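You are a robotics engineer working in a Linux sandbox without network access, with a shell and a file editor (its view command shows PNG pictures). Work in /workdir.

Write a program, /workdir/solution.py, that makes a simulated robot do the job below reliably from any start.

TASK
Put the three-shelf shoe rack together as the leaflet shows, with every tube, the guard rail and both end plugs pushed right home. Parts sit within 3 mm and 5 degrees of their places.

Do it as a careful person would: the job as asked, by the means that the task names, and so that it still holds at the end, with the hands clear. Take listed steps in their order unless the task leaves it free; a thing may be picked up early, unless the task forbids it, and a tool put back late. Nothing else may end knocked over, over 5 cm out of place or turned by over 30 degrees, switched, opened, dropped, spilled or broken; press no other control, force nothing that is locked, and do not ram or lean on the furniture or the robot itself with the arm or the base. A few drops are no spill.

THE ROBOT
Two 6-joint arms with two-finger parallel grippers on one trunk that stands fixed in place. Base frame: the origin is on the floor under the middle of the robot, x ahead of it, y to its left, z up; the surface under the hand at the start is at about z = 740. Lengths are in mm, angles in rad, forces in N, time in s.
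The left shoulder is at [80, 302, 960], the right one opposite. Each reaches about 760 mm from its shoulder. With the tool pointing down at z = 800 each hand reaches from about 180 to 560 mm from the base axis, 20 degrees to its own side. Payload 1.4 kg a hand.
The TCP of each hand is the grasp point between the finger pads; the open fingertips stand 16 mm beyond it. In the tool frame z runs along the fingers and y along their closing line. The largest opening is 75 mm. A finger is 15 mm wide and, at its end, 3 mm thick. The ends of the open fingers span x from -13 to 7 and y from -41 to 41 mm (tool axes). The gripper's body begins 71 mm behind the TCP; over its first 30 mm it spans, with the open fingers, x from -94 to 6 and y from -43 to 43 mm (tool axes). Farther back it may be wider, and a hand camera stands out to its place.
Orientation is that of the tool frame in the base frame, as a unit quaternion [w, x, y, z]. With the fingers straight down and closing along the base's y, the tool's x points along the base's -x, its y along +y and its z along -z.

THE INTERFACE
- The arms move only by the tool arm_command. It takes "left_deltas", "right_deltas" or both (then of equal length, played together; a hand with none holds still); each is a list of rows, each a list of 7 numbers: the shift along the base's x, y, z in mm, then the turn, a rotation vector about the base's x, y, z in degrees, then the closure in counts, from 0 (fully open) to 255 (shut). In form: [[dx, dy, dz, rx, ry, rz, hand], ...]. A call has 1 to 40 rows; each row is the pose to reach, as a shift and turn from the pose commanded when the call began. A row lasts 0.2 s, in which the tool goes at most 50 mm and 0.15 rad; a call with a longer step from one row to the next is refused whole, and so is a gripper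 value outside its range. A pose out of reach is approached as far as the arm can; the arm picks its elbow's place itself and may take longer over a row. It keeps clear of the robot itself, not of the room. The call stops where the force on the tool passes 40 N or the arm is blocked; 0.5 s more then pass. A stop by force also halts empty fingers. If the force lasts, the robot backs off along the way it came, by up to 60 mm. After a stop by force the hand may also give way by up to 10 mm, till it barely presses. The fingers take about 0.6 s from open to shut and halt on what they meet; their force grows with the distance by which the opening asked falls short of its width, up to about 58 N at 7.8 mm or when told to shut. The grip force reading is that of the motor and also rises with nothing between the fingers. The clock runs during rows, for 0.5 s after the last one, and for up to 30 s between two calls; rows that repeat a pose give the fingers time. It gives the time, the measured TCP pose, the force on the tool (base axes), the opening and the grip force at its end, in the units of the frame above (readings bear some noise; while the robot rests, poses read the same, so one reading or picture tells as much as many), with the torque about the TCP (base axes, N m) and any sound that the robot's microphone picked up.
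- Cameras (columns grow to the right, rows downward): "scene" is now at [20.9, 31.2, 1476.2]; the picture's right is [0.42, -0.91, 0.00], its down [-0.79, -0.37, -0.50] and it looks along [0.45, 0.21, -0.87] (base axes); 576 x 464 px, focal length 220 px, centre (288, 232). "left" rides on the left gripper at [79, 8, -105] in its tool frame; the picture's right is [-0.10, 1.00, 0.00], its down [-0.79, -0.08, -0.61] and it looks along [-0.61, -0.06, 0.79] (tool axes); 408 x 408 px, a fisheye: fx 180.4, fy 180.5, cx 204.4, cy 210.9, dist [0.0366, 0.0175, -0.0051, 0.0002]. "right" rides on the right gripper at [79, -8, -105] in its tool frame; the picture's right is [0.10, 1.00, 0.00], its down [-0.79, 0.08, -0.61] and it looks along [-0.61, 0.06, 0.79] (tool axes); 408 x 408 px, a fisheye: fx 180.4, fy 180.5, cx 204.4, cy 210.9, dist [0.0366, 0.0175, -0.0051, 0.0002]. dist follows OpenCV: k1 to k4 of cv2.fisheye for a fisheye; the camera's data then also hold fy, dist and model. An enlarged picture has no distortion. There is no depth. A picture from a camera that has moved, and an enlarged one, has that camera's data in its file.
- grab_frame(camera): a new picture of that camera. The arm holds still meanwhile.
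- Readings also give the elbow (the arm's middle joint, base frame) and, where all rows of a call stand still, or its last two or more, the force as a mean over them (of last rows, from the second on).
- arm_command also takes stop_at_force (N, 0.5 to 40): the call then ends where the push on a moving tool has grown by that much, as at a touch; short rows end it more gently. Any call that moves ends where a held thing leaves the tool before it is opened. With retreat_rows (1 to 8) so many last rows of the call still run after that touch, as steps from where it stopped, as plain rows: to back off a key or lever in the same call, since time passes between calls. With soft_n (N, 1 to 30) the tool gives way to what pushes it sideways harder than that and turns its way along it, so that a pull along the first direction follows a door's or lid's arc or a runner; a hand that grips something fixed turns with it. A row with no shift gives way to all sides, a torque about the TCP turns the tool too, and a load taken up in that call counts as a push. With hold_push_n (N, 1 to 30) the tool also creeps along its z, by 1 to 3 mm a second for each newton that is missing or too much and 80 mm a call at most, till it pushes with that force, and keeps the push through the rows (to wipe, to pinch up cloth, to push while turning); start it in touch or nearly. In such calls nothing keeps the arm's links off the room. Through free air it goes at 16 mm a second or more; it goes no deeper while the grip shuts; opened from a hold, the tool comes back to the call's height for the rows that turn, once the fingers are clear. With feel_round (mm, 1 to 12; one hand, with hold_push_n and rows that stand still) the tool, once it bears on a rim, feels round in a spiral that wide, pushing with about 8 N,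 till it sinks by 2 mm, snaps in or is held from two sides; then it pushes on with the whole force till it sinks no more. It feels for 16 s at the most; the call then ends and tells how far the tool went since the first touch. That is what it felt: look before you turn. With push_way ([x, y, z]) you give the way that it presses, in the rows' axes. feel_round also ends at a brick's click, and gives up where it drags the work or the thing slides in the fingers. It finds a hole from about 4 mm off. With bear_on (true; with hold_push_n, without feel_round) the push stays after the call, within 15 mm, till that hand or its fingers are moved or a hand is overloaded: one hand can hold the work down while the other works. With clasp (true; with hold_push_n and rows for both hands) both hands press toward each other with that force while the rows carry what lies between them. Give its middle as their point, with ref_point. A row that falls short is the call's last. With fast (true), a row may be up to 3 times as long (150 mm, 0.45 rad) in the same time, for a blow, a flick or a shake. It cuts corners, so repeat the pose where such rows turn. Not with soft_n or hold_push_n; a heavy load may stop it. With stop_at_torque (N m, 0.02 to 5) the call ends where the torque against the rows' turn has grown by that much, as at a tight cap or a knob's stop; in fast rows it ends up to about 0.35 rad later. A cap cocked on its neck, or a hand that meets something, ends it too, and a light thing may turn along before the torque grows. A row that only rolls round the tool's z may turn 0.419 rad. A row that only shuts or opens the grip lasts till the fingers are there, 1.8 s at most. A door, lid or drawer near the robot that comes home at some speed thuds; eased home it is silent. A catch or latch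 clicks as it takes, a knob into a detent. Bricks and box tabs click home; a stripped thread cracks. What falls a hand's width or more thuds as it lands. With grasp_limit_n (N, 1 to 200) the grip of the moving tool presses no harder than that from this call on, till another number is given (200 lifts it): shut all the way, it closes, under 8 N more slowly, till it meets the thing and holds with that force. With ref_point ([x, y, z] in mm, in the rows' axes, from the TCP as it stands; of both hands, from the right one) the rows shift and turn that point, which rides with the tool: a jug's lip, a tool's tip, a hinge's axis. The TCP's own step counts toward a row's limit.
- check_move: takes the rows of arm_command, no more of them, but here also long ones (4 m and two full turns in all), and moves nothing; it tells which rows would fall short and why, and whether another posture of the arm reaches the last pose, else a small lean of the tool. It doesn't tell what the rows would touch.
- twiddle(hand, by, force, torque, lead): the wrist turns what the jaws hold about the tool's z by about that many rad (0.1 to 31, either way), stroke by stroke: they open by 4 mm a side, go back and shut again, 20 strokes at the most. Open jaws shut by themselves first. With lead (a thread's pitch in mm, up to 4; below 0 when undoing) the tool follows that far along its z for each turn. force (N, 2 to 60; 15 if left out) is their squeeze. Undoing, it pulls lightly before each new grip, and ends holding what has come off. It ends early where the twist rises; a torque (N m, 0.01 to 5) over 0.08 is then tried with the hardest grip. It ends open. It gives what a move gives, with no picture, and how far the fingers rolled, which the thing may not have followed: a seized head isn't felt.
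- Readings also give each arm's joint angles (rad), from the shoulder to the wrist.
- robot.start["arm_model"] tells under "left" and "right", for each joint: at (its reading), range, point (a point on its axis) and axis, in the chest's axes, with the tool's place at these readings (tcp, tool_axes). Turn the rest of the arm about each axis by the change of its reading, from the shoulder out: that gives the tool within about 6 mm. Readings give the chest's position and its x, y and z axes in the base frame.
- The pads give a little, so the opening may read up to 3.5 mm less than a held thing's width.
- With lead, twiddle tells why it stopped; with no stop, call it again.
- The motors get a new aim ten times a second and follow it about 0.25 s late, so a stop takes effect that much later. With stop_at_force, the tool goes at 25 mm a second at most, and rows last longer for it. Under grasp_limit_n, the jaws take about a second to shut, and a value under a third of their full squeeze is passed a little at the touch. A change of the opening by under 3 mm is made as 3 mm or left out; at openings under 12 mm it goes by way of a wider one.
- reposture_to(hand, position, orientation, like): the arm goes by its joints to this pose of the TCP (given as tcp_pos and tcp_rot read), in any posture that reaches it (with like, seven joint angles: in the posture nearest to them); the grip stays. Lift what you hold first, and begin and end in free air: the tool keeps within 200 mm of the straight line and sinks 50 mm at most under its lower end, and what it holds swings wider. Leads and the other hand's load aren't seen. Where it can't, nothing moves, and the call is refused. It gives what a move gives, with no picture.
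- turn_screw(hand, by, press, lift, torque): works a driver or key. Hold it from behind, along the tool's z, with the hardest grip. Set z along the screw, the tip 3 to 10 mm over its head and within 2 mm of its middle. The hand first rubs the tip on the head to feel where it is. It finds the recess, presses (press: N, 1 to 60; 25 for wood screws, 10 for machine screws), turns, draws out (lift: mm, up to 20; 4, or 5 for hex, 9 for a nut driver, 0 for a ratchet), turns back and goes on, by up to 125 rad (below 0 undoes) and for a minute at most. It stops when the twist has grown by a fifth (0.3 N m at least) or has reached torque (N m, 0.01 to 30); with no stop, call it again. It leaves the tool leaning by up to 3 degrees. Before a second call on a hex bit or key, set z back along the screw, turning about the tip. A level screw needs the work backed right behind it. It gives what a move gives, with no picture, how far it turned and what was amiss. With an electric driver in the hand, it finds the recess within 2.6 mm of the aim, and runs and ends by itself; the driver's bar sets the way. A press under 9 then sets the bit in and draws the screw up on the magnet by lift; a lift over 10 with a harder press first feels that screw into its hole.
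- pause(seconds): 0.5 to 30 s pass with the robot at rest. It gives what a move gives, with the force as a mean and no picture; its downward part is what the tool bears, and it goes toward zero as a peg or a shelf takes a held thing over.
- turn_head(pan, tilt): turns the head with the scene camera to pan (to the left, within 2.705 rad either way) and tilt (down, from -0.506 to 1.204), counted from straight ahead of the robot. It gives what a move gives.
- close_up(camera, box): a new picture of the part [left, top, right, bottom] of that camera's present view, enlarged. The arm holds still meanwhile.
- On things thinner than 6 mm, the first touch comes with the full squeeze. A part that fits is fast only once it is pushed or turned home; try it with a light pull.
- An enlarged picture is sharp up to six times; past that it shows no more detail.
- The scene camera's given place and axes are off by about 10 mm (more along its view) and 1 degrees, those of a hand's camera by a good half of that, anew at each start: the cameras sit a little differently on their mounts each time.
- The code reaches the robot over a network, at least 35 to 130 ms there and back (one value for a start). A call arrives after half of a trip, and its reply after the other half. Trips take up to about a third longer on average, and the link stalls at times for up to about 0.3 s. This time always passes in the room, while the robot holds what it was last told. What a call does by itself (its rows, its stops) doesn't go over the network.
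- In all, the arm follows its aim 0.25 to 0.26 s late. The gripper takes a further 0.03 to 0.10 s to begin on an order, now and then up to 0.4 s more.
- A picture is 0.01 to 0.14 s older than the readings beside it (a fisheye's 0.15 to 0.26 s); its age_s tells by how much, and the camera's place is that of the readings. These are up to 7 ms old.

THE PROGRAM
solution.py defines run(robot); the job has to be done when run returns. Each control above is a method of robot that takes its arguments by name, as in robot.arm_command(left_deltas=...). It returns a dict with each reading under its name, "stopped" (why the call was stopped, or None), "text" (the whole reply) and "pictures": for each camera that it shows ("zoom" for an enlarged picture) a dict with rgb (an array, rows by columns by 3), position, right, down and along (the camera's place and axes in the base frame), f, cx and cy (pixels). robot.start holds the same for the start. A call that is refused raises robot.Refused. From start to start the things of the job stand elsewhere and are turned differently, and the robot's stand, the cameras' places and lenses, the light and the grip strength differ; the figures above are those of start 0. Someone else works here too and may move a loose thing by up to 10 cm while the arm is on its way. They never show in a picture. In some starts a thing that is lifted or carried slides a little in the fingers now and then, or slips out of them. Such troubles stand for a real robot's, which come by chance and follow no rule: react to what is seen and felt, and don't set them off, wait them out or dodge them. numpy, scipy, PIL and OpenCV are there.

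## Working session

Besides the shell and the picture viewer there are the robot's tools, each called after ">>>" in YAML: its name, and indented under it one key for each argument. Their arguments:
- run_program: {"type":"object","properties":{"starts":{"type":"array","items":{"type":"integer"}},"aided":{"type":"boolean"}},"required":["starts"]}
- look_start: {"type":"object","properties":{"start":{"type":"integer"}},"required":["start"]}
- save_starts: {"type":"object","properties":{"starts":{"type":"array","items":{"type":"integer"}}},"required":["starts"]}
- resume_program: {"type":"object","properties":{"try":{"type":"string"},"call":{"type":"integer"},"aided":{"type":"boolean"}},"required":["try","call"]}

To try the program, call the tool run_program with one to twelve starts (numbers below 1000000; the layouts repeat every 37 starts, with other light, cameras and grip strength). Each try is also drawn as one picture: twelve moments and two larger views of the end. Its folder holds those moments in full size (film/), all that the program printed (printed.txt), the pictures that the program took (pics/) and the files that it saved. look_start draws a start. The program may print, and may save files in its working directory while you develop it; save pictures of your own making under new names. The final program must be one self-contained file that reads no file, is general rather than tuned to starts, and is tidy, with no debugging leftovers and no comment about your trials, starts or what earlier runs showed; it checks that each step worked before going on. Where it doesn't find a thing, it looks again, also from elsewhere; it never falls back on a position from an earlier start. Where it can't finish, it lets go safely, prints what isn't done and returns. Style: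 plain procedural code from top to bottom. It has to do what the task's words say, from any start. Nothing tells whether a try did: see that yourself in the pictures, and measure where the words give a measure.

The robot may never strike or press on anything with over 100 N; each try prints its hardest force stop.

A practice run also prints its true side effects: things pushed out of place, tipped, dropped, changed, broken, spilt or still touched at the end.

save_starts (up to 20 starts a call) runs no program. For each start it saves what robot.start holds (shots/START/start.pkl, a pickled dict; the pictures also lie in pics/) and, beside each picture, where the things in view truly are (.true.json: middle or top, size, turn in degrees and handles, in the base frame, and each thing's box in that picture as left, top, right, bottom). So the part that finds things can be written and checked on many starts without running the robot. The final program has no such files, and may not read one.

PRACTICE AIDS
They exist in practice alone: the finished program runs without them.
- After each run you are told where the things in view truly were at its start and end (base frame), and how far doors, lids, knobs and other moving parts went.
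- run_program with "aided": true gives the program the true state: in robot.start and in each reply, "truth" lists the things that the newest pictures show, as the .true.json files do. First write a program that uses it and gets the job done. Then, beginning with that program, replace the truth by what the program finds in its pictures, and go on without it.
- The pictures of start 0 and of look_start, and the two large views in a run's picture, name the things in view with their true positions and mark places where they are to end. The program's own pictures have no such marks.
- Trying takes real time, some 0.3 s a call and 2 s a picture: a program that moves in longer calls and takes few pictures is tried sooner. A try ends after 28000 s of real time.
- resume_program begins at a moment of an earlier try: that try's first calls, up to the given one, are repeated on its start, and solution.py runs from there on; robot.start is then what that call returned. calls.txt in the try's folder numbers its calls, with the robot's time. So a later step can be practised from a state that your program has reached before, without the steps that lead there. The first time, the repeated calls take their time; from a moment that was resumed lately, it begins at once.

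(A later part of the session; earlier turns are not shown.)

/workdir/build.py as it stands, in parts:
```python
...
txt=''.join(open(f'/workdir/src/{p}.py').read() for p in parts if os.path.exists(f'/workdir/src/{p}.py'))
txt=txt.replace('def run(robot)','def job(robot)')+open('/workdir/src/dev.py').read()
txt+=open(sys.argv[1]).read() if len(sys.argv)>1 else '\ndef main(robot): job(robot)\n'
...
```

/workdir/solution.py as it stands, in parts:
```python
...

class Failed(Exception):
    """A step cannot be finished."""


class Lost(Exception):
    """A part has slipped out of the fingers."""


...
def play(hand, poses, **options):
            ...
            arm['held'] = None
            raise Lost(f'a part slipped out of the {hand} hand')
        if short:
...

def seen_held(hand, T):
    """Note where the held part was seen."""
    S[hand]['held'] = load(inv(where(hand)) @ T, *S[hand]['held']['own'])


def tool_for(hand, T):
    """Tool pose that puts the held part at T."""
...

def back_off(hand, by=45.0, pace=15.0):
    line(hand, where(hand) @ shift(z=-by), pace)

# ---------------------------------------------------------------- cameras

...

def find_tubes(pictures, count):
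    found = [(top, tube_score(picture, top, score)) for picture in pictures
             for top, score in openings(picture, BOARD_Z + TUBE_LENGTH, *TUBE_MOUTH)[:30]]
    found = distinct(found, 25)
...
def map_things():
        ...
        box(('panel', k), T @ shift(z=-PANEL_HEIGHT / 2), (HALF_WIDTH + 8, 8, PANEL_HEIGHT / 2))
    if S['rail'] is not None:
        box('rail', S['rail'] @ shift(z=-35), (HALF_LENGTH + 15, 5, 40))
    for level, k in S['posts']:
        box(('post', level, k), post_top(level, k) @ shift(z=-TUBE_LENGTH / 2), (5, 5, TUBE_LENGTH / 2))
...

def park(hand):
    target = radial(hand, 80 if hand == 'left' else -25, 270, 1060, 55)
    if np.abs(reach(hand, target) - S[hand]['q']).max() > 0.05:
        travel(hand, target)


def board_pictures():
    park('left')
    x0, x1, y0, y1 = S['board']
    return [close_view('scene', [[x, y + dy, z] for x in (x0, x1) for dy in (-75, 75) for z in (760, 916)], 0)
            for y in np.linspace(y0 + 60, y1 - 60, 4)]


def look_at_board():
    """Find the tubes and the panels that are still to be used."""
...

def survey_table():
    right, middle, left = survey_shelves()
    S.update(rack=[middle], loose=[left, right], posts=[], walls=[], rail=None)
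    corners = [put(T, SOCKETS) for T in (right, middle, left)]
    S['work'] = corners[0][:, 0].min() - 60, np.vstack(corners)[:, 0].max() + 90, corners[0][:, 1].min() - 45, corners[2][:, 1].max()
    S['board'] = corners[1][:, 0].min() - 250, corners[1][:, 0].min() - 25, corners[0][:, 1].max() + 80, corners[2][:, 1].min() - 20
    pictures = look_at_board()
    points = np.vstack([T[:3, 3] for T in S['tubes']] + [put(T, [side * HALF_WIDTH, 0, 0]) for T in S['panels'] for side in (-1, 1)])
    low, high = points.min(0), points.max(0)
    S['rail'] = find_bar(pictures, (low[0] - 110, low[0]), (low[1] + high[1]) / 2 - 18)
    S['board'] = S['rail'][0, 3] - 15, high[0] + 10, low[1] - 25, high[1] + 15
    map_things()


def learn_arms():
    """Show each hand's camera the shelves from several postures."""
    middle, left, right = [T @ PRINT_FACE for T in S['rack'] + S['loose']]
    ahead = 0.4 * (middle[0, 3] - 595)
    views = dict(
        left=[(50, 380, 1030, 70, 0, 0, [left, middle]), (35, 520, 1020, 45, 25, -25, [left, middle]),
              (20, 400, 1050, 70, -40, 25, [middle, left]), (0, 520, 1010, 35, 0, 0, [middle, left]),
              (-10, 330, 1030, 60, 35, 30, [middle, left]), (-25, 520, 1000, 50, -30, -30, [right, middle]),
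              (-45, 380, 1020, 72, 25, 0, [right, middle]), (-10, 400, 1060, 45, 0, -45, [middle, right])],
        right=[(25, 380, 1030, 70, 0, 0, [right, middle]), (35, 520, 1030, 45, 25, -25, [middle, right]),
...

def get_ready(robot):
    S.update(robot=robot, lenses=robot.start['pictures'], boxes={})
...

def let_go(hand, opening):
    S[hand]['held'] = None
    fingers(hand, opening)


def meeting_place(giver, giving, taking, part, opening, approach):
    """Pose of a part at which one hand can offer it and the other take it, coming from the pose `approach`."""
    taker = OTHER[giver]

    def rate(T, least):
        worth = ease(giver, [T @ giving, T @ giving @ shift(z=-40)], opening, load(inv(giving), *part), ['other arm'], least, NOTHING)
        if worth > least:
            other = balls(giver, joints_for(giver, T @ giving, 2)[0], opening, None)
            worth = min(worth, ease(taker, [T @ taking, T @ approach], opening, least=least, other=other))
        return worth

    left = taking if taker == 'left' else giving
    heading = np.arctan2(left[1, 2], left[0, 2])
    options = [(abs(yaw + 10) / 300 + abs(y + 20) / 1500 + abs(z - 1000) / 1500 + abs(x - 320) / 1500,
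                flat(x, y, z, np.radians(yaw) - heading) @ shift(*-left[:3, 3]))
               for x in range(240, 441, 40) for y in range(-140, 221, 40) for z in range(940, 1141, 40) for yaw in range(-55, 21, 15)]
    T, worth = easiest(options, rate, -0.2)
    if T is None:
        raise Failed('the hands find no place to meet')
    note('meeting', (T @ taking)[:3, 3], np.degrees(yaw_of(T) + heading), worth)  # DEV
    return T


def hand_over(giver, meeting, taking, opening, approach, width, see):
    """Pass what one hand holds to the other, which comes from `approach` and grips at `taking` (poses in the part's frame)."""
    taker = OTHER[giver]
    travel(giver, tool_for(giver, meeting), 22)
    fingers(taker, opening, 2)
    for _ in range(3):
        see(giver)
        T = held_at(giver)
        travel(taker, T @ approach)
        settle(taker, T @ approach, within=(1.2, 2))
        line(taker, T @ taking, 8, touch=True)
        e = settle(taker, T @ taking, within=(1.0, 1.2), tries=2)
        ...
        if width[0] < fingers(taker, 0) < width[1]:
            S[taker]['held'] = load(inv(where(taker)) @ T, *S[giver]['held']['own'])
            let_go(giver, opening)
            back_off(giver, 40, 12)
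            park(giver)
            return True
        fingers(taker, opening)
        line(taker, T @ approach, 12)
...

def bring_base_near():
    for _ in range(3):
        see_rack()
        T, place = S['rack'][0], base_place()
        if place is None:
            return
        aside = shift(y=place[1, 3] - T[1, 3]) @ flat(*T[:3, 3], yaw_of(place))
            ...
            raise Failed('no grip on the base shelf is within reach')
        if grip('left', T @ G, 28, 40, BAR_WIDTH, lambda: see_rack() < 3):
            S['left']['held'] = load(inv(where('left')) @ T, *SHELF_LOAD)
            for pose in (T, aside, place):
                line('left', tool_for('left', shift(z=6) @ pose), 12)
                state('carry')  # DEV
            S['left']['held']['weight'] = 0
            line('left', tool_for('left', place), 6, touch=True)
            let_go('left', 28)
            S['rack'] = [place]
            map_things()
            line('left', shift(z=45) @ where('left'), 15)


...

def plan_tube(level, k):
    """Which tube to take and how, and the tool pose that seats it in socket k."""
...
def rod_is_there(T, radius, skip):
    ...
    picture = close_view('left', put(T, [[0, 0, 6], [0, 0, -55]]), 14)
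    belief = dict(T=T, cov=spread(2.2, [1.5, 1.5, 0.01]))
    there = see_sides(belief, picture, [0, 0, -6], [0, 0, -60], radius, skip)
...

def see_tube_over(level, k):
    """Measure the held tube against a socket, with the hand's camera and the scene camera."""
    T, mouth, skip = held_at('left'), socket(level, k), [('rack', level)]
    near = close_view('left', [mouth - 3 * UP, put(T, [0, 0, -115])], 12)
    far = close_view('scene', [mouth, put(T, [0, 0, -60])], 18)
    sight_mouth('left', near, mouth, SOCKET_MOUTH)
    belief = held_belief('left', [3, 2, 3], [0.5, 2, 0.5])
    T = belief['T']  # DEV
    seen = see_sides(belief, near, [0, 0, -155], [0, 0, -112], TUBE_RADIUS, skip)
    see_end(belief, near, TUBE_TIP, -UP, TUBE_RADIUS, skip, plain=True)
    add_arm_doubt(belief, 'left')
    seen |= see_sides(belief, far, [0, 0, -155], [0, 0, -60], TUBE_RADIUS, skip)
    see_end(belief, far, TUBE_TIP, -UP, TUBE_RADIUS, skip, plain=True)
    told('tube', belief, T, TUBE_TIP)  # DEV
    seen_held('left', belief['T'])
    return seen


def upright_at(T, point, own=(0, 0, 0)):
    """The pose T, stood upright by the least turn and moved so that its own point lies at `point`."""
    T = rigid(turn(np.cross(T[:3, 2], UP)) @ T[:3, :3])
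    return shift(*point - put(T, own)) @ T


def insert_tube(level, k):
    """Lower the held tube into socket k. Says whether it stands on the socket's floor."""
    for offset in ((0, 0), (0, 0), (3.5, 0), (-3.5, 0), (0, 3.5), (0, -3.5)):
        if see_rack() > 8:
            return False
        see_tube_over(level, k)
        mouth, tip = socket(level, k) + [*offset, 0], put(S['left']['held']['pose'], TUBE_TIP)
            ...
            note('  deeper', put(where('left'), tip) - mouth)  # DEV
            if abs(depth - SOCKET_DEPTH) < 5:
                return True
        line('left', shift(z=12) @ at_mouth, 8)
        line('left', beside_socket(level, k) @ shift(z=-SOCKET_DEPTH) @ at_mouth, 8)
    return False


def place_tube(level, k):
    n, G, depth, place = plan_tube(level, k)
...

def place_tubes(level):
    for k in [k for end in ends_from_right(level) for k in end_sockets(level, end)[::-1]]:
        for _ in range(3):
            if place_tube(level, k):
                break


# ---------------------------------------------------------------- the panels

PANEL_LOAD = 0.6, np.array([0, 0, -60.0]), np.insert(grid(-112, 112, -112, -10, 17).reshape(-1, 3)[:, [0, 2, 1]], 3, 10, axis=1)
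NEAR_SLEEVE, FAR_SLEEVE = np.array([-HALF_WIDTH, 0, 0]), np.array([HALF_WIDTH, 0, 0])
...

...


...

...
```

View /workdir/runs/040_start1/film.png

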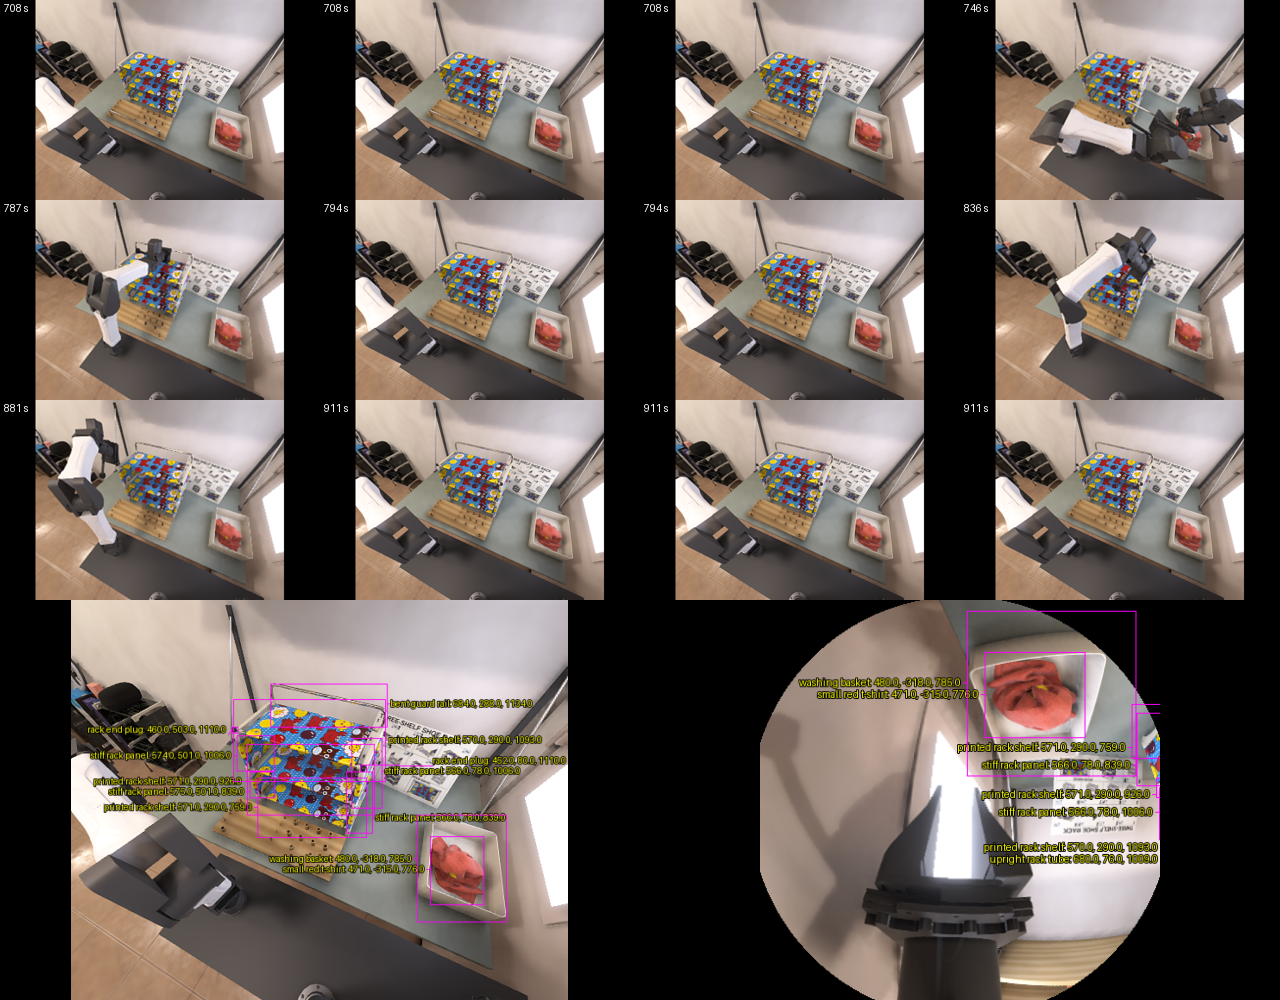

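```bash
cd /workdir; python3 - <<'E'
import re
def sub(path, old, new, count=1):
    s=open(path).read()
    assert s.count(old)>=1, (path, old[:60])
    assert count!=1 or s.count(old)==1, (path, 'many', old[:60])
    open(path,'w').write(s.replace(old,new))
def swap(path, name, new):
    s=open(path).read()
    m=re.search(r'^def '+name+r'\(.*?(?=^\S|\Z)(?<=\n\n\n)|^def '+name+r'\(.*\Z', s, re.S|re.M)
    assert m, name
    open(path,'w').write(s[:m.start()]+(new.strip('\n')+'\n\n\n' if new.strip() else '')+s[m.end():])
open('tmp/ed.py','w').write('''import re
def sub(path, old, new, count=1):
    path='/workdir/src/'+path+'.py'
    s=open(path).read()
    assert s.count(old)>=1, (path, old[:60])
    assert count!=1 or s.count(old)==1, (path, 'many', old[:60])
    open(path,'w').write(s.replace(old,new))
def swap(path, name, new):
    path='/workdir/src/'+path+'.py'
    L=open(path).read().split('\\n')
    i=[k for k,l in enumerate(L) if l.startswith('def '+name+'(')]
    assert len(i)==1, name
    i=i[0]; j=i+1
    while j<len(L) and (not L[j] or L[j][0]==' '): j+=1
    tail=L[j:]
    body=new.strip('\\n').split('\\n')+(['',''] if tail else ['']) if new.strip() else []
    open(path,'w').write('\\n'.join(L[:i]+body+tail))
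''')
E
cat > tmp/p1.py <<'E'
import sys; sys.path.insert(0,'/workdir/tmp')
from ed import *
sub('core','''class Failed(Exception):
    """A step cannot be finished."""


class Lost(Exception):
    """A part has slipped out of the fingers."""
''','''class Failed(Exception):
    """Something did not go as planned."""
''')
sub('move',"raise Lost(f'a part slipped out of the {hand} hand')","raise Failed(f'a part slipped out of the {hand} hand')")
swap('move','load','''
def load(pose, weight, centre, balls, rests=()):
    """What the hand holds: the part's pose in the tool frame, its weight, its balls, and poses to leave it at."""
    return dict(pose=pose, weight=weight, centre=put(pose, centre), balls=np.c_[put(pose, balls[:, :3]), balls[:, 3]],
                own=(weight, centre, balls), rests=rests)


def take_up(hand, T, part, rests=None):
    """Note that the hand now holds the part that stood at T."""
    S[hand]['held'] = load(inv(where(hand)) @ T, *part, rests or [T])
    map_things()
''')
swap('move','seen_held','''
def seen_held(hand, T):
    """Note where the held part was seen."""
    held = S[hand]['held']
    S[hand]['held'] = load(inv(where(hand)) @ T, *held['own'], held['rests'])
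''')
swap('move','rise','''
def draw_away(hand, way, pace):
    """Straight along `way`, by as much of it as the arm can reach."""
    ways = [s * way for s in np.linspace(0, 1, 11)[1:] if joints_for(hand, shift(*s * way) @ where(hand), 2)[1] > 0.02]
    if ways:
        line(hand, shift(*ways[-1]) @ where(hand), pace)


def rise(hand, by, pace):
    draw_away(hand, by * UP, pace)
''')
swap('move','back_off','''
def back_off(hand, by=45.0, pace=15.0):
    draw_away(hand, -by * where(hand)[:3, 2], pace)
''')

# ---- steps
swap('steps','park','''
def park(hand):
    """Take a hand out of the scene camera's way. What it holds stays as upright as it is."""
    heading, arm = 80 if hand == 'left' else -25, S[hand]
    target = radial(hand, heading, 270, 1060, 55)
    if arm['held']:
        R = turn([0, 0, np.radians(heading) - np.arctan2(*where(hand)[1::-1, 2])]) @ where(hand)[:3, :3]
        options = [(0, rigid(R, radial(hand, heading, radius, z, 0)[:3, 3])) for radius in (270, 360, 450) for z in (1060, 1140)]
        target = easiest(options, lambda G, least: ease(hand, [G], arm['gap'], arm['held'], least=least))[0]
    if np.abs(reach(hand, target) - arm['q']).max() > 0.05:
        travel(hand, target)
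''')
swap('steps','look_at_board','''
def in_hand(part):
    return sum(bool(S[hand]['held']) and S[hand]['held']['own'][2] is part[2] for hand in ('left', 'right'))


def off_rack(point):
    return (np.abs(put(inv(S['rack'][0]), point)[:2]) > [HALF_LENGTH + 15, HALF_WIDTH + 15]).any()


def look_at_board():
    """Find the tubes and the panels that are still to be used."""
    pictures = board_pictures()
    S['tubes'] = find_tubes(pictures, 8 - len(S['posts']) - in_hand(TUBE_LOAD), lambda p: off_rack(p) and p[0] < S['board'][1] + 110)
    S['panels'] = find_panels(pictures, 4 - len(S['walls']) - in_hand(PANEL_LOAD))
    return pictures


def misses_at(T):
    """How often a grip has failed at this place."""
    return sum(np.linalg.norm(T[:3, 3] - p) < 12 for p in S['missed'])
''')
sub('parts','''def find_tubes(pictures, count):
    found = [(top, tube_score(picture, top, score)) for picture in pictures
             for top, score in openings(picture, BOARD_Z + TUBE_LENGTH, *TUBE_MOUTH)[:30]]''','''def find_tubes(pictures, count, allowed):
    found = [(top, tube_score(picture, top, score)) for picture in pictures
             for top, score in openings(picture, BOARD_Z + TUBE_LENGTH, *TUBE_MOUTH)[:30] if allowed(top)]''')
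swap('steps','survey_table','''
def survey_table():
    """Find the shelves and the parts on the board. Says whether all were found."""
    shelves = survey_shelves()
    if shelves is None:
        return False
    right, middle, left = shelves
    S.update(rack=[middle], loose=[left, right], spare=left, posts=[], walls=[], rail=None, guard=None, plugs=[], caps=[], missed=[])
    corners = [put(T, SOCKETS) for T in shelves]
    S['work'] = corners[0][:, 0].min() - 60, np.vstack(corners)[:, 0].max() + 90, corners[0][:, 1].min() - 45, corners[2][:, 1].max()
    S['board'] = corners[1][:, 0].min() - 250, corners[1][:, 0].min() - 25, corners[0][:, 1].max() + 80, corners[2][:, 1].min() - 20
    pictures = look_at_board()
    if len(S['tubes']) < 8 or len(S['panels']) < 4:
        return False
    points = np.vstack([T[:3, 3] for T in S['tubes']] + [put(T, [side * HALF_WIDTH, 0, 0]) for T in S['panels'] for side in (-1, 1)])
    low, high = points.min(0), points.max(0)
    S['rail'] = find_bar(pictures, (low[0] - 110, low[0]), (low[1] + high[1]) / 2 - 18)
    if S['rail'] is None:
        return False
    S['board'] = S['rail'][0, 3] - 15, high[0] + 10, low[1] - 25, high[1] + 15
    map_things()
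    return True
''')
swap('steps','get_ready','''
def get_ready():
    """Find all parts, turning the head anew if need be, and learn where the hands truly are."""
    block('not yet seen', (120, -900, 0), (1400, 1400, 920))
    for hand in ('right', 'left'):
        park(hand)
    for pan, tilt in ((0.42, 0.9), (0.47, 0.95), (0.36, 0.86), (0.52, 0.88), (0.3, 0.97)):
        call('turn_head', pan=pan, tilt=tilt)
        S['scene'] = camera_pose(whole_view('scene'))
        if survey_table():
            return learn_arms()
    raise Failed('not all parts are to be seen')
''')
sub('steps','''    if S['rail'] is not None:
        box('rail', S['rail'] @ shift(z=-35), (HALF_LENGTH + 15, 5, 40))
''','''    for T in (S['rail'], S['guard']):
        if T is not None:
            box('rail', T @ shift(z=-35), (HALF_LENGTH + 15, 5, 40))
''')
swap('steps','grip','''
def grip(hand, T, G, opening, height, width, check):
    """Come down from `height` on the part at T, to the tool pose G, and shut the fingers on that width."""
    S['missed'].append(T[:3, 3])
    fingers(hand, opening, 2)
    travel(hand, shift(z=height) @ G)
    if not check():
        raise Failed('a part is no longer where it was')
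    settle(hand, shift(z=height) @ G, within=(1.2, 3))
    line(hand, G, 10, touch=True)
    if np.linalg.norm(where(hand)[:3, 3] - G[:3, 3]) < 6:
        settle(hand, G, within=(1.0, 1.2), tries=2)
        if width[0] < fingers(hand, 0) < width[1]:
            return S['missed'].pop()
    note('grip failed', S[hand]['gap'], where(hand)[:3, 3] - G[:3, 3])  # DEV
    fingers(hand, opening)
    line(hand, shift(z=height) @ G, 15)
    raise Failed('the fingers do not get hold of a part')
''')
swap('steps','let_go','''
def let_go(hand, opening):
    S[hand]['held'] = None
    fingers(hand, opening)


def put_down(hand):
    """Leave what the hand holds at a place where it rests safely."""
    arm = S[hand]
    T, _ = easiest([(0, T) for T in arm['held']['rests']],
                   lambda T, least: ease(hand, [tool_for(hand, T), tool_for(hand, shift(z=45) @ T)], 26, least=least))
    travel(hand, tool_for(hand, shift(z=45) @ T), 22)
    settle(hand, tool_for(hand, shift(z=32) @ T))
    line(hand, tool_for(hand, T), 4, touch=True)
    let_go(hand, 28)
    back_off(hand)


FINGER_CORNER = np.array([7.0, 0, 16])


def corner_at(point, heading, pitch):
    """Tool pose with the fingers' lowest corner at a point."""
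    return tool(point, heading, pitch) @ shift(*-FINGER_CORNER)


def press_on(point, force):
    """Push down on a point of the rack with the left hand's shut fingers."""
    options = [(abs(pitch - 50) / 300 + abs(yaw) / 300, corner_at(point, bearing('left', point) + yaw, pitch))
               for pitch in range(10, 81, 10) for yaw in range(-48, 49, 16)]
    G, _ = easiest(options, lambda G, least: ease('left', [G, shift(z=20) @ G], 0, skip=[*named('rack'), *named('post'), *named('wall'), 'rail'], least=least), -0.3)
    if G is None:
        raise Failed('a place to press on is out of reach')
    fingers('left', 0)
    travel('left', shift(z=20) @ G)
    line('left', shift(z=-3) @ G, 4, touch=True)
    press('left', -force * UP, FINGER_CORNER)
    rise('left', 30, 10)
''')
sub('steps','''def hand_over(giver, meeting, taking, opening, approach, width, see):''','''def hand_over(giver, meeting, taking, opening, approach, width, see, rest):''')
sub('steps','''            S[taker]['held'] = load(inv(where(taker)) @ T, *S[giver]['held']['own'])
''','''            spare = S['spare'][:2, 3]
            take_up(taker, T, S[giver]['held']['own'], [flat(*spare, TABLE_Z, yaw) @ rest for yaw in np.radians(range(0, 360, 15))])
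''')
sub('steps','''            park(giver)
            return True
''','''            return park(giver)
''')
sub('steps','''        if grip('left', T @ G, 28, 40, BAR_WIDTH, lambda: see_rack() < 3):
            S['left']['held'] = load(inv(where('left')) @ T, *SHELF_LOAD)
            for pose in (T, aside, place):
                line('left', tool_for('left', shift(z=6) @ pose), 12)
                state('carry')  # DEV
            S['left']['held']['weight'] = 0
            line('left', tool_for('left', place), 6, touch=True)
            let_go('left', 28)
            S['rack'] = [place]
            map_things()
            line('left', shift(z=45) @ where('left'), 15)
''','''        grip('left', T, T @ G, 28, 40, BAR_WIDTH, lambda: see_rack() < 3)
        take_up('left', T, SHELF_LOAD)
        for pose in (T, aside, place):
            line('left', tool_for('left', shift(z=6) @ pose), 12)
        S['left']['held']['weight'] = 0
        line('left', tool_for('left', place), 6, touch=True)
        let_go('left', 28)
        S['rack'] = [place]
        map_things()
        rise('left', 45, 15)
    raise Failed('the base shelf does not come within reach')
''')
sub('steps','''def bring_base_near():
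    for _ in range(3):
''','''def bring_base_near():
    if S['left']['held']:
        let_go('left', 28)
        rise('left', 45, 15)
    for _ in range(4):
''')

# tubes
swap('steps','plan_tube','''
def tube_seating(level, k, depth, pitch, least=-9.0):
    """Best tool pose that seats a tube, held `depth` under its top at this pitch, in socket k, and its worth."""
    mouth, top = socket(level, k), post_top(level, k)[:3, 3]
    out, view = bearing('left', mouth), np.degrees(np.arctan2(*(mouth - S['scene'][:3, 3])[1::-1]))

    def rate(G, least):
        hover = beside_socket(level, k) @ G
        sight = 0.6 + 0.4 * max(-1.2, in_sight('left', hover, mouth, [('rack', level), 'board']))
        return min(ease('left', [hover, G, G @ shift(z=-45)], 24, least=least), 1) * sight if sight > least else -9

    return easiest([(abs(yaw) / 300 + max(0, 30 - abs(out + yaw - view)) / 60, tool(top - depth * UP, out + yaw, pitch))
                    for yaw in (0, -12, 12, -24, 24, -40, 40, 55)], rate, least)


def plan_tube(level, k):
    """Which tube to take for socket k, with what tool pose, and how far under its top."""
    order = [(T[0, 3] if level else -T[1, 3]) for T in S['tubes']]
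    plans = {}

    def rate_pick(option, least):
        n, G, depth = option
        return ease('left', [G, shift(z=depth + 24) @ G, shift(z=TUBE_LENGTH + 20) @ G], 24, skip=[('tube', n)], least=least)

    def rate(option, least):
        depth, pitch = option
        place, placing = tube_seating(level, k, depth, pitch, least)
        if place is None:
            return -9
        picks = [(abs(yaw) / 400 + (order[n] - min(order)) / 250 + 0.3 * misses_at(T),
                  (n, tool(T[:3, 3] - depth * UP, bearing('left', T[:3, 3]) + yaw, pitch), depth))
                 for n, T in enumerate(S['tubes']) for yaw in (0, -15, 15, -30, 30, -45, 45, -60, 60)]
        plans[option], picking = easiest(picks, rate_pick, least)
        return min(placing, picking) if plans[option] else -9

    best, worth = easiest([(abs(pitch - 50) / 300 + (depth - 32) / 300, (depth, pitch)) for depth in (32, 45, 53, 60, 70)
                           for pitch in range(5, 70, 5)], rate, -0.8)
    note('plan tube', level, k, best, worth)  # DEV
    if best is None:
        raise Failed('no tube is found that can be brought to a socket')
    return plans[best]
''')
sub('steps',"belief = dict(T=T, cov=spread(2.2, [1.5, 1.5, 0.01]))","belief = dict(T=T, cov=spread(2.7, [1.5, 1.5, 0.01]))")
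swap('steps','see_tube_over','''
def see_tube_over(level, k):
    """Measure the held tube against a socket, with the hand's camera and the scene camera."""
    T, mouth, skip = held_at('left'), socket(level, k), [('rack', level)]
    near = close_view('left', [mouth - 3 * UP, put(T, [0, 0, -115])], 14)
    far = close_view('scene', [mouth, put(T, [0, 0, -60])], 22)
    sight_mouth('left', near, mouth, SOCKET_MOUTH)
    beliefs = []
    for slid in (1, 2.5):
        belief = held_belief('left', slid * np.array([3, 2, 3]), [0.7, 2 * slid, 0.7])
        T = belief['T']  # DEV
        seen = [see_sides(belief, near, [0, 0, -155], [0, 0, -112], TUBE_RADIUS, skip),
                see_end(belief, near, TUBE_TIP, -UP, TUBE_RADIUS, skip, plain=True)]
        add_arm_doubt(belief, 'left')
        seen += [see_sides(belief, far, [0, 0, -155], [0, 0, -60], TUBE_RADIUS, skip),
                 see_end(belief, far, TUBE_TIP, -UP, TUBE_RADIUS, skip, plain=True)]
        told('tube', belief, T, TUBE_TIP)  # DEV
        beliefs.append((sum(seen), belief))
        if seen[0] and seen[2] and (seen[1] or seen[3]):
            break
    seen_held('left', max(beliefs, key=lambda b: b[0])[1]['T'])
    held_truth('tube', [0, 0, -82.5])  # DEV
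''')
sub('steps','''    """Lower the held tube into socket k. Says whether it stands on the socket's floor."""''','''    """Lower the held tube into socket k till it stands on the socket's floor."""''')
sub('steps','''        if see_rack() > 8:
            return False
''','''        if see_rack() > 8:
            raise Failed('the rack has been moved')
''')
sub('steps','''            if abs(depth - SOCKET_DEPTH) < 5:
                return True
''','''            if abs(depth - SOCKET_DEPTH) < 5:
                return
''')
sub('steps','''        line('left', beside_socket(level, k) @ shift(z=-SOCKET_DEPTH) @ at_mouth, 8)
    return False
''','''        line('left', beside_socket(level, k) @ shift(z=-SOCKET_DEPTH) @ at_mouth, 8)
    raise Failed('a tube does not go into its socket')
''')
swap('steps','place_tube','''
def take_tube(level, k):
    n, G, depth = plan_tube(level, k)
    T = S['tubes'][n]
    grip('left', T, G, 24, depth + 24, TUBE_WIDTH, lambda: rod_is_there(T, TUBE_RADIUS, [('tube', n)]))
    del S['tubes'][n]
    take_up('left', T, TUBE_LOAD)
    line('left', shift(z=35) @ where('left'), 12)
    line('left', shift(z=TUBE_LENGTH + 20) @ G, 30)


def place_tube(level, k):
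    if not S['left']['held']:
        take_tube(level, k)
    G = inv(S['left']['held']['pose'])
    place, _ = tube_seating(level, k, -G[2, 3], np.degrees(np.arcsin(-G[2, 2])))
    travel('left', beside_socket(level, k) @ place)
    insert_tube(level, k)
    line('left', shift(z=0.5) @ where('left'), 5, touch=True)
    let_go('left', 24)
    S['posts'].append((level, k))
    map_things()
    back_off('left')


def see_post(level, k):
    """Where the top of the tube in socket k is, if that shows, and whether its shaft shows."""
    T, skip = post_top(level, k), [('post', level, k), *named('wall')]
    picture = close_view('scene', put(T, [[0, 0, 0], [0, 0, -60]]), 20)
    belief = dict(T=T, cov=spread([2, 2, 0.05], 0.3))
    top = belief['T'][:3, 3] if see_mouth(belief, picture, np.zeros(3), TUBE_MOUTH, skip) else None
    top = None if top is None else belief['T'][:3, 3]
    shaft = see_sides(belief, picture, [0, 0, -8], [0, 0, -40], TUBE_RADIUS, skip)
    told('post', belief, T)  # DEV
    return top, shaft


def count_posts(level):
    """Bring up to date which sockets of a shelf hold a tube."""
    for k in range(4):
        top, shaft = see_post(level, k)
        if top is not None and shaft and (level, k) not in S['posts']:
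            S['posts'].append((level, k))
        if top is None and not shaft and (level, k) in S['posts']:
            S['posts'].remove((level, k))
    map_things()
''')
sub('steps','''    top = belief['T'][:3, 3] if see_mouth(belief, picture, np.zeros(3), TUBE_MOUTH, skip) else None
    top = None if top is None else belief['T'][:3, 3]
''','''    top = belief['T'][:3, 3] if see_mouth(belief, picture, np.zeros(3), TUBE_MOUTH, skip) else None
''')
swap('steps','place_tubes','''
def place_tubes(level):
    for k in [k for end in ends_from_right(level) for k in end_sockets(level, end)[::-1]]:
        if (level, k) not in S['posts']:
            place_tube(level, k)
    park('left')
    see_rack()
    count_posts(level)
    if len(S['posts']) < 4 * level + 4:
        raise Failed('a tube does not stand in its socket')
''')
swap('steps','see_posts','')

# panels
sub('steps','''    rows = np.array([T[0, 3] for T in S['panels']])
    wanted = rows.min() if len(rows) == 3 else rows.max()
''','''    rows = [T[0, 3] for T in S['panels']]
    wanted = (min if len(rows) == 3 else max)(rows, default=0)
''')
sub('steps',"raise Failed('no panel can be brought to the rack')","raise Failed('no panel is found that can be brought to the rack')")
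sub('steps','''    """Exact pose of a panel on the board, which may lean, or None."""''','''    """Exact pose of a panel on the board, which may lean."""''')
sub('steps','''    return belief['T'] if all(seen) else None
''','''    if not any(seen):
        raise Failed('a panel is no longer where it was')
    return belief['T']
''')
sub('steps','''    seen_held('left', belief['T'])
    return seen


def slide_panel_on(level, near, far):
    """Thread the held panel's sleeves over two tubes, the near one first. Says whether it went down."""''','''    seen_held('left', belief['T'])
    held_truth('panel', [0, 0, -61])  # DEV


def slide_panel_on(near, far):
    """Thread the held panel's sleeves over two tubes, the near one first."""''')
sub('steps',"    seen = see_mouth(belief, whole, FAR_SLEEVE, SLEEVE_MOUTH, skip)","    see_mouth(belief, whole, FAR_SLEEVE, SLEEVE_MOUTH, skip)")
sub('steps',"def see_panel_over(near, level):","def see_panel_over(near):")
sub('steps',"see_panel_over(near, level)","see_panel_over(near)")
sub('steps','''        close_view('scene', put(held_at('left'), [NEAR_SLEEVE, FAR_SLEEVE, NEAR_SLEEVE + SLEEVE_DOWN, FAR_SLEEVE + SLEEVE_DOWN]), 25)  # DEV
''','')
sub('steps','''near[2] - 15:
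            return True
        line('left', tool_for('left', shift(z=PANEL_HOVER) @ level_pose), 8)
    return False
''','''near[2] - 15:
            return
        line('left', tool_for('left', shift(z=PANEL_HOVER) @ level_pose), 8)
    raise Failed('a panel does not go over its tubes')
''')
swap('steps','place_panel','''
def panel_seat(level, end):
    return panel_between(*[socket(level, k) for k in end_sockets(level, end)])


def panel_height(level, end):
    """How far the panel at one end of a shelf is above its seat, or None if none shows there."""
    T, skip = panel_seat(level, end), list(S['boxes'])
    picture = close_view('scene', put(T, [NEAR_SLEEVE, FAR_SLEEVE, NEAR_SLEEVE + SLEEVE_DOWN]), 25)
    belief = dict(T=T, cov=spread([1, 1, 4], 0.4))
    seen = see_sides(belief, picture, NEAR_SLEEVE - 110 * UP, NEAR_SLEEVE - 12 * UP, SLEEVE_RADIUS, skip)
    seen &= see_end(belief, picture, NEAR_SLEEVE + SLEEVE_DOWN, -UP, SLEEVE_RADIUS, skip)
    note('  blue', blueness(picture, put(T, NEAR_SLEEVE - np.outer(np.linspace(10, 110, 30), UP))))  # DEV
    told('wall', belief, T)  # DEV
    return belief['T'][2, 3] - T[2, 3] if seen else None


def take_panel(seat):
    n, G = plan_panel(seat)
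    T = see_standing_panel(n)
    grip('left', T, T @ G, 26, 38, SLEEVE_WIDTH, lambda: rod_is_there(T @ shift(*NEAR_SLEEVE), SLEEVE_RADIUS, named('panel')))
    del S['panels'][n]
    take_up('left', T, PANEL_LOAD)
    line('left', shift(z=35) @ T @ G, 10)
    rise('left', 115, 25)


def place_panel(level, end):
    seat, tops = panel_seat(level, end), [(k, see_post(level, k)[0]) for k in end_sockets(level, end)]
    near, far = [post_top(level, k)[:3, 3] if top is None else top for k, top in tops]
    if not S['left']['held']:
        take_panel(seat)
    travel('left', tool_for('left', shift(z=PANEL_HOVER) @ panel_between(near, far)))
    slide_panel_on(near, far)
    line('left', tool_for('left', shift(z=-3) @ seat), 15, touch=True)
    note('panel seated', (put(held_at('left'), [NEAR_SLEEVE, FAR_SLEEVE]) - put(seat, [NEAR_SLEEVE, FAR_SLEEVE])).ravel())  # DEV
    let_go('left', 26)
    S['walls'].append((level, end))
    map_things()
    back_off('left')
    park('left')
    see_rack()
    panel_height(level, end)
''')
swap('steps','place_panels','''
def place_panels(level):
    for end in ends_from_right(level):
        if (level, end) not in S['walls']:
            place_panel(level, end)
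''')

# shelves
swap('steps','lift_shelf','''
def lift_shelf(hand, G):
    """Take the next loose shelf by an end bar and lift it off the table."""
    T = S['loose'][0]
    grip(hand, T, T @ G, 28, 40, BAR_WIDTH, lambda: see_loose_shelf(0) < 3)
    S['astray'] = S['loose'].pop(0)
    take_up(hand, T, SHELF_LOAD)
    line(hand, tool_for(hand, shift(z=3) @ T), 2)
    line(hand, tool_for(hand, shift(z=60) @ T), 12)
    see_held_shelf(hand, True)
''')
sub('steps','''    return lift_shelf('right', giving) and hand_over('right', meeting, taking, 28, approach, BAR_WIDTH, see_held_shelf)
''','''    lift_shelf('right', giving)
    hand_over('right', meeting, taking, 28, approach, BAR_WIDTH, see_held_shelf, shift(z=RIM_Z - TABLE_Z))
''')
sub('steps','''    """Set the held shelf on the four tubes below it. Says whether every corner went down."""''','''    """Set the held shelf on the four tubes below it, so that every corner goes down."""''')
sub('steps','''        see_held_shelf('left'); note('shelf half', corner_misses(held_at('left'), seat).T.ravel())  # DEV
''','')
sub('steps','''        if misses[:, 2].max() < 10:
            return True
        line('left', tool_for('left', shift(z=15) @ above), 4)
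    return False
''','''        if misses[:, 2].max() < 10:
            return
        line('left', tool_for('left', shift(z=15) @ above), 4)
    raise Failed('a shelf does not go onto its tubes')
''')
swap('steps','place_shelf','''
def take_shelf(hover, seat):
    if not S['loose']:
        raise Failed('a shelf is not to be found')
    see_loose_shelf(0)
    T = S['loose'][0]
    grips = [(abs(along + 30) / 400 + abs(pitch - 40) / 300, bar_grip(end, np.sign(seat[0, 1]), along, pitch)) for end in (-1, 1)
             for along in range(-70, 40, 10) for pitch in range(15, 66, 5)]

    def rate_placing(G, least):
        return ease('left', [hover @ G, seat @ G], 28, least=least)

    def rate_direct(G, least):
        return min(rate_placing(G, least), ease('left', [T @ G, shift(z=60) @ T @ G], 28, skip=[('loose', 0), 'table'], least=least))

    G, worth = easiest(grips, rate_direct, -0.3)
    if G is not None: note('shelf grip', twist(G), np.degrees(np.arcsin(-G[2, 2])), worth)  # DEV
    if G is None:
        fetch_shelf(grips, rate_placing)
    else:
        lift_shelf('left', G)


def seat_shelf(level):
    """Check that every corner of a shelf is right down on its tube, and press on one that is not."""
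    for _ in range(4):
        park('left')
        T = see_shelf(S['rack'][level], spread(10, 2))
        if T is None:
            raise Failed('a shelf is not where it was put')
        heights = corner_misses(T, S['rack'][level])[:, 2]
        note('shelf sits', corner_misses(T, S['rack'][level]).T.ravel())  # DEV
        if heights.max() < 2.5:
            return
        press_on(put(T, SOCKETS[heights.argmax()]), 15)
    raise Failed('a shelf does not go right down')


def place_shelf(level):
    if len(S['rack']) == level:
        seat = shelf_seat(level)
        hover = shift(z=SOCKET_DEPTH + 30) @ seat
        if not S['left']['held']:
            take_shelf(hover, seat)
        travel('left', tool_for('left', hover), 22)
        lower_shelf(level)
        let_go('left', 28)
        S['rack'].append(seat)
        map_things()
        draw_away('left', 35 * UP - 20 * where('left')[:3, 2], 12)
    seat_shelf(level)
''')

# rail
sub('steps','''RAIL_LOAD = 0.6, np.array([0, 0, -10.0]), np.insert(np.vstack([np.linspace([-200, 0, 0], [200, 0, 0], 21),
                                                                grid(-HALF_LENGTH, HALF_LENGTH, -70, -10, 15).reshape(5, -1, 3)[:, [0, -1]].reshape(-1, 3)[:, [0, 2, 1]]]), 3, 8, axis=1)
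''','''RAIL_LOAD = 0.6, np.array([0, 0, -10.0]), np.array([[x, 0, 0, 8.0] for x in range(-200, 201, 20)]
                                                   + [[end * HALF_LENGTH, 0, z, 8] for end in (-1, 1) for z in range(-70, 0, 15)])
''')
sub('steps','''            note('rail down', (put(held_at('left'), RAIL_TIPS) - mouths).ravel())  # DEV
            return True
        line('left', tool_for('left', shift(z=6) @ above), 5)
    return False
''','''            note('rail down', (put(held_at('left'), RAIL_TIPS) - mouths).ravel())  # DEV
            return
        line('left', tool_for('left', shift(z=6) @ above), 5)
    raise Failed('the rail does not go into its sockets')
''')
swap('steps','place_rail','''
def see_standing_rail():
    """Bring the pose of the rail on the board up to date. Says how far it has moved."""
    old = S['rail']
    belief = dict(T=old, cov=spread([12, 3, 1], [1.5, 0.1, 1]))
    seen = see_rail(belief, RAIL_HEIGHT - 20, ['rail'])
    told('rail stands', belief, old)  # DEV
    if not any(seen):
        raise Failed('the rail is not to be seen')
    S['rail'] = belief['T']
    map_things()
    return np.linalg.norm(S['rail'][:3, 3] - old[:3, 3])


def take_rail(hover, seat):
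    """Lift the rail with the right hand and pass it to the left one, which takes the middle of its bar."""
    if S['rail'] is None:
        raise Failed('the rail is not to be found')
    see_standing_rail()
    T = S['rail']
    grips = [(abs(pitch - 10) / 300 + beyond / 100, tool(np.zeros(3), -90, pitch, 90) @ shift(z=-beyond)) for pitch in (0, 5, 10, 15) for beyond in (0, 5)]
    taking, worth = easiest(grips, lambda G, least: ease('left', [hover @ G, seat @ G], 26, least=least))
    picks = [(along / 600 + abs(pitch - 60) / 300, tool([-along, 0, 0], 0, pitch)) for along in range(110, 171, 15) for pitch in range(40, 91, 10)]
    giving, w2 = easiest(picks, lambda G, least: ease('right', [T @ G, shift(z=100) @ T @ G], 26, skip=['rail'], least=least))
    note('rail grips', twist(taking), worth, giving[:3, 3], np.degrees(np.arcsin(-giving[2, 2])), w2)  # DEV
    approach = taking @ shift(z=-45)
    meeting = meeting_place('right', giving, taking, RAIL_LOAD, 26, approach)
    grip('right', T, T @ giving, 26, 40, TUBE_WIDTH, lambda: True)
    S['rail'] = None
    take_up('right', T, RAIL_LOAD)
    line('right', tool_for('right', shift(z=35) @ T), 8)
    rise('right', 70, 20)
    hand_over('right', meeting, taking, 26, approach, TUBE_WIDTH, see_held_rail, rigid(turn([np.pi / 2, 0, 0]), 16 * UP))


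def rail_heights():
    """How far the legs of the rail on the rack are above their seats, or None if it does not show there."""
    seat = rail_seat(far_sockets())
    belief = dict(T=seat, cov=spread([1, 0.5, 5], [1, 1.5, 0.1]))
    seen = see_rail(belief, RAIL_HEIGHT - SOCKET_DEPTH - 3, list(S['boxes']))
    told('guard', belief, seat, *RAIL_TIPS)  # DEV
    return (put(belief['T'], RAIL_TIPS) - put(seat, RAIL_TIPS))[:, 2] if any(seen) else None


def place_rail():
    if S['guard'] is None:
        see_rack()
        seat = rail_seat(far_sockets())
        hover = shift(z=SOCKET_DEPTH + 16) @ seat
        if not S['left']['held']:
            take_rail(hover, seat)
        travel('left', tool_for('left', hover), 25)
        insert_rail()
        line('left', shift(z=0.5) @ where('left'), 5, touch=True)
        let_go('left', 26)
        S['guard'] = seat
        map_things()
        back_off('left')
    park('left')
    see_rack()
    rail_heights()
''')

# plugs
sub('steps','''PLUG_WIDTH = (12.5, 15.6)
FINGER_CORNER = np.array([7.0, 0, 16])


def corner_at(point, heading, pitch):
    """Tool pose with the fingers' lowest corner at a point."""
    return tool(point, heading, pitch) @ shift(*-FINGER_CORNER)
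''','''PLUG_WIDTH = (12.5, 15.6)
''')
swap('steps','plan_plug','''
def plug_seating(mouth, pitch, least=-9.0):
    """Best tool pose that seats a plug, held at this pitch, in the socket at `mouth`, and its worth."""
    out, view = bearing('left', mouth), np.degrees(np.arctan2(*(mouth - S['scene'][:3, 3])[1::-1]))
    places = [(abs(yaw) / 300 + max(0, 30 - abs(out + yaw - view)) / 100, corner_at(mouth + 2 * UP, out + yaw, pitch)) for yaw in range(-48, 49, 12)]
    return easiest(places, lambda G, least: ease('left', [G, shift(z=PLUG_STEM + 14) @ G], 28, skip=named('rack'), least=least), least)


def plan_plug(T, mouth):
    """Tool pose that grips the plug at T by its head, so that it can be seated at `mouth`."""
    plans = {}

    def rate(pitch, least):
        picks = [(abs(yaw) / 400, corner_at(T[:3, 3] - (PLUG_HEAD - 2) * UP, bearing('left', T[:3, 3]) + yaw, pitch)) for yaw in range(-75, 76, 15)]
        plans[pitch], picking = easiest(picks, lambda G, least: ease('left', [G, shift(z=30) @ G], 28, skip=['board'], least=least), least)
        place, placing = plug_seating(mouth, pitch, least)
        return -9 if plans[pitch] is None or place is None else min(picking, placing)

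    pitch, worth = easiest([(abs(pitch - 48) / 300, pitch) for pitch in range(33, 76, 3)], rate, -0.3)
    if pitch is None:
        raise Failed('no plug can be brought to a socket')
    note('plan plug', pitch, worth)  # DEV
    return plans[pitch]
''')
sub('steps','''    told('plug', belief, T)  # DEV
    return belief['T'] if seen else None
''','''    told('plug', belief, T)  # DEV
    return belief['T'] if seen else T
''')
sub('steps',"belief = dict(T=T, cov=spread(2.2, 0.01))","belief = dict(T=T, cov=spread(2.7, 0.01))")
sub('steps',"    far = close_view('scene', [mouth, T[:3, 3]], 20)\n","")
sub('steps','''    told('held plug', belief, T, PLUG_TIP)  # DEV
    seen_held('left', belief['T'])
''','''    told('held plug', belief, T, PLUG_TIP)  # DEV
    seen_held('left', belief['T'])
    held_truth('plug', [0, 0, -12.5])  # DEV
''')
sub('steps','''        close_view('left', [mouth], 25); trt('plug', mouth)  # DEV
        if depth > 4:
            return True
        line('left', shift(z=14) @ at_mouth, 6)
    return False
''','''        if depth > 4:
            return
        line('left', shift(z=14) @ at_mouth, 6)
    raise Failed('a plug does not go into its socket')
''')
swap('steps','place_plug','''
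def take_plug(mouth):
    if not S['plugs']:
        raise Failed('a plug is not to be found')
    n = int(np.argmin([misses_at(T) for T in S['plugs']]))
    T = see_standing_plug(S['plugs'][n])
    grip('left', T, plan_plug(T, mouth), 28, 30, PLUG_WIDTH, lambda: plug_is_there(T))
    del S['plugs'][n]
    take_up('left', T, PLUG_LOAD)
    line('left', shift(z=30) @ where('left'), 8)


def plug_height(mouth):
    """How far the plug in a socket is above its seat, or None if none shows there."""
    T = shift(*mouth + PLUG_HEAD * UP)
    picture = close_view('scene', [mouth, T[:3, 3]], 22)
    belief = dict(T=T, cov=spread([0.7, 0.7, 4], 0.01))
    seen = see_plug(belief, picture, list(S['boxes']))
    see_end(belief, picture, np.zeros(3), UP, PLUG_RADIUS, list(S['boxes']))
    told('cap', belief, T)  # DEV
    return belief['T'][2, 3] - T[2, 3] if seen else None


def place_plug(end):
    mouth = socket(2, end_sockets(2, end)[0])
    if not S['left']['held']:
        take_plug(mouth)
    place, _ = plug_seating(mouth, np.degrees(np.arcsin(-S['left']['held']['pose'][2, 2])))
    travel('left', shift(z=PLUG_STEM + 14) @ place)
    insert_plug(mouth)
    line('left', shift(z=0.5) @ where('left'), 5, touch=True)
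    let_go('left', 28)
    S['caps'].append(end)
    line('left', shift(z=25) @ place, 8)
    press_on(mouth + PLUG_HEAD * UP, 10)
    park('left')
    see_rack()
    plug_height(socket(2, end_sockets(2, end)[0]))
''')
swap('steps','place_plugs','''
def place_plugs():
    S['plugs'] = find_plugs(board_pictures(), S['board'], 2 - len(S['caps']) - in_hand(PLUG_LOAD))
    for end in ends_from_right(2):
        if end not in S['caps']:
            place_plug(end)


# ---------------------------------------------------------------- the whole job

def clear_hands():
    """Take both hands out of the way, opening an empty one that is close to something."""
    for hand in ('right', 'left'):
        arm = S[hand]
        if hand == 'right' and arm['held']:
            put_down(hand)
        if not arm['held'] and clearance(hand, arm['q'], arm['gap']) < 25 or not arm['held'] and arm['closure'] == 255:
            fingers(hand, 30)
            back_off(hand, 50)
        park(hand)


def find_loose_shelves():
    """Look for the shelves that are neither in the rack nor in a hand."""
    count = 3 - len(S['rack']) - in_hand(SHELF_LOAD)
    if count:
        guesses = [T for T in search_print(whole_view('scene'), RIM_Z) if off_rack(T[:3, 3])]
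        found = [see_shelf_on(T, RIM_Z, rough=True) for T in guesses[:count]]
        S['loose'] = sorted((levelled(T) for T in found if T is not None), key=lambda T: -T[1, 3])


def take_stock():
    """After a mishap, look anew where everything is."""
    clear_hands()
    see_rack()
    level = len(S['rack']) - 1
    find_loose_shelves()
    if level < 2:
        count_posts(level)
        look_at_board()
    elif S['guard'] is None and not in_hand(RAIL_LOAD):
        S['rail'] = find_bar(board_pictures(), (S['board'][0] - 100, S['board'][1] + 10), np.mean(S['board'][2:]) - 13)
    map_things()


def carry_out(step, *arguments):
    """Work at a step of the leaflet, taking stock after every mishap."""
    for attempt in range(6):
        try:
            if attempt:
                take_stock()
            return step(*arguments)
        except Failed as mishap:
            note('MISHAP', mishap)  # DEV
            last = mishap
    raise last


def run(robot):
    S.update(robot=robot, lenses=robot.start['pictures'], boxes={})
    for hand in ('left', 'right'):
        start_arm(hand)
    steps = [('the base shelf', bring_base_near),
             ('the lower tubes', place_tubes, 0), ('the lower panels', place_panels, 0), ('the middle shelf', place_shelf, 1),
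             ('the upper tubes', place_tubes, 1), ('the upper panels', place_panels, 1), ('the top shelf', place_shelf, 2),
             ('the guard rail', place_rail), ('the end plugs', place_plugs)]
    try:
        get_ready()
        check('ready')  # DEV
        while steps:
            carry_out(*steps[0][1:])
            check(steps[0][0].split(' ', 1)[1].replace(' ', '_'))  # DEV
            del steps[0]
        print('The rack is put together.')
    except Failed as mishap:
        print(f"Stopped, as {mishap}. Not done: {', '.join(step[0] for step in steps)}.")
    for hand in ('left', 'right'):
        try:
            if S[hand]['held']:
                put_down(hand)
            park(hand)
        except Failed as mishap:
            print(f'The {hand} hand stays where it is, as {mishap}.')
''')
s=open('/workdir/src/dev.py').read()
i=s.index('def check(tag)')
s=s[:i]+'''def held_truth(name, centre):
    if DEV['truth'] and 'true' in S:
        T = held_at('left'); p, t = true_at(name, put(T, centre))
        note('   TRUE held', name, p - put(T, centre), 'tilt', t['tilt'], 'believed', np.degrees(np.arccos(min(1, T[2, 2]))))
def check(tag):
    if DEV['truth'] and tag == 'ready': true_frame()
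    dump(tag); note('CHECK', tag, 'at call', DEV['n'], 'real', round(time.time() - DEV['t0']))
def go_on(robot, path, first):
    restore(robot, path)
    steps = [('base_shelf', bring_base_near), ('lower_tubes', place_tubes, 0), ('lower_panels', place_panels, 0), ('middle_shelf', place_shelf, 1),
             ('upper_tubes', place_tubes, 1), ('upper_panels', place_panels, 1), ('top_shelf', place_shelf, 2), ('guard_rail', place_rail), ('end_plugs', place_plugs)]
    for s in steps[first] if isinstance(first, slice) else steps[first:]:
        carry_out(*s[1:]); check(s[0])
DEV['t0'] = time.time()
'''
open('/workdir/src/dev.py','w').write(s)
E
python3 tmp/p1.py && python3 build.py && python3 -m pyflakes solution.py 2>&1 | head; grep -n "Lost\|last shelf\|see_posts\|astray" solution.py
```

```text
python3.13: No module named pyflakes
1948:    S['astray'] = S['loose'].pop(0)
```

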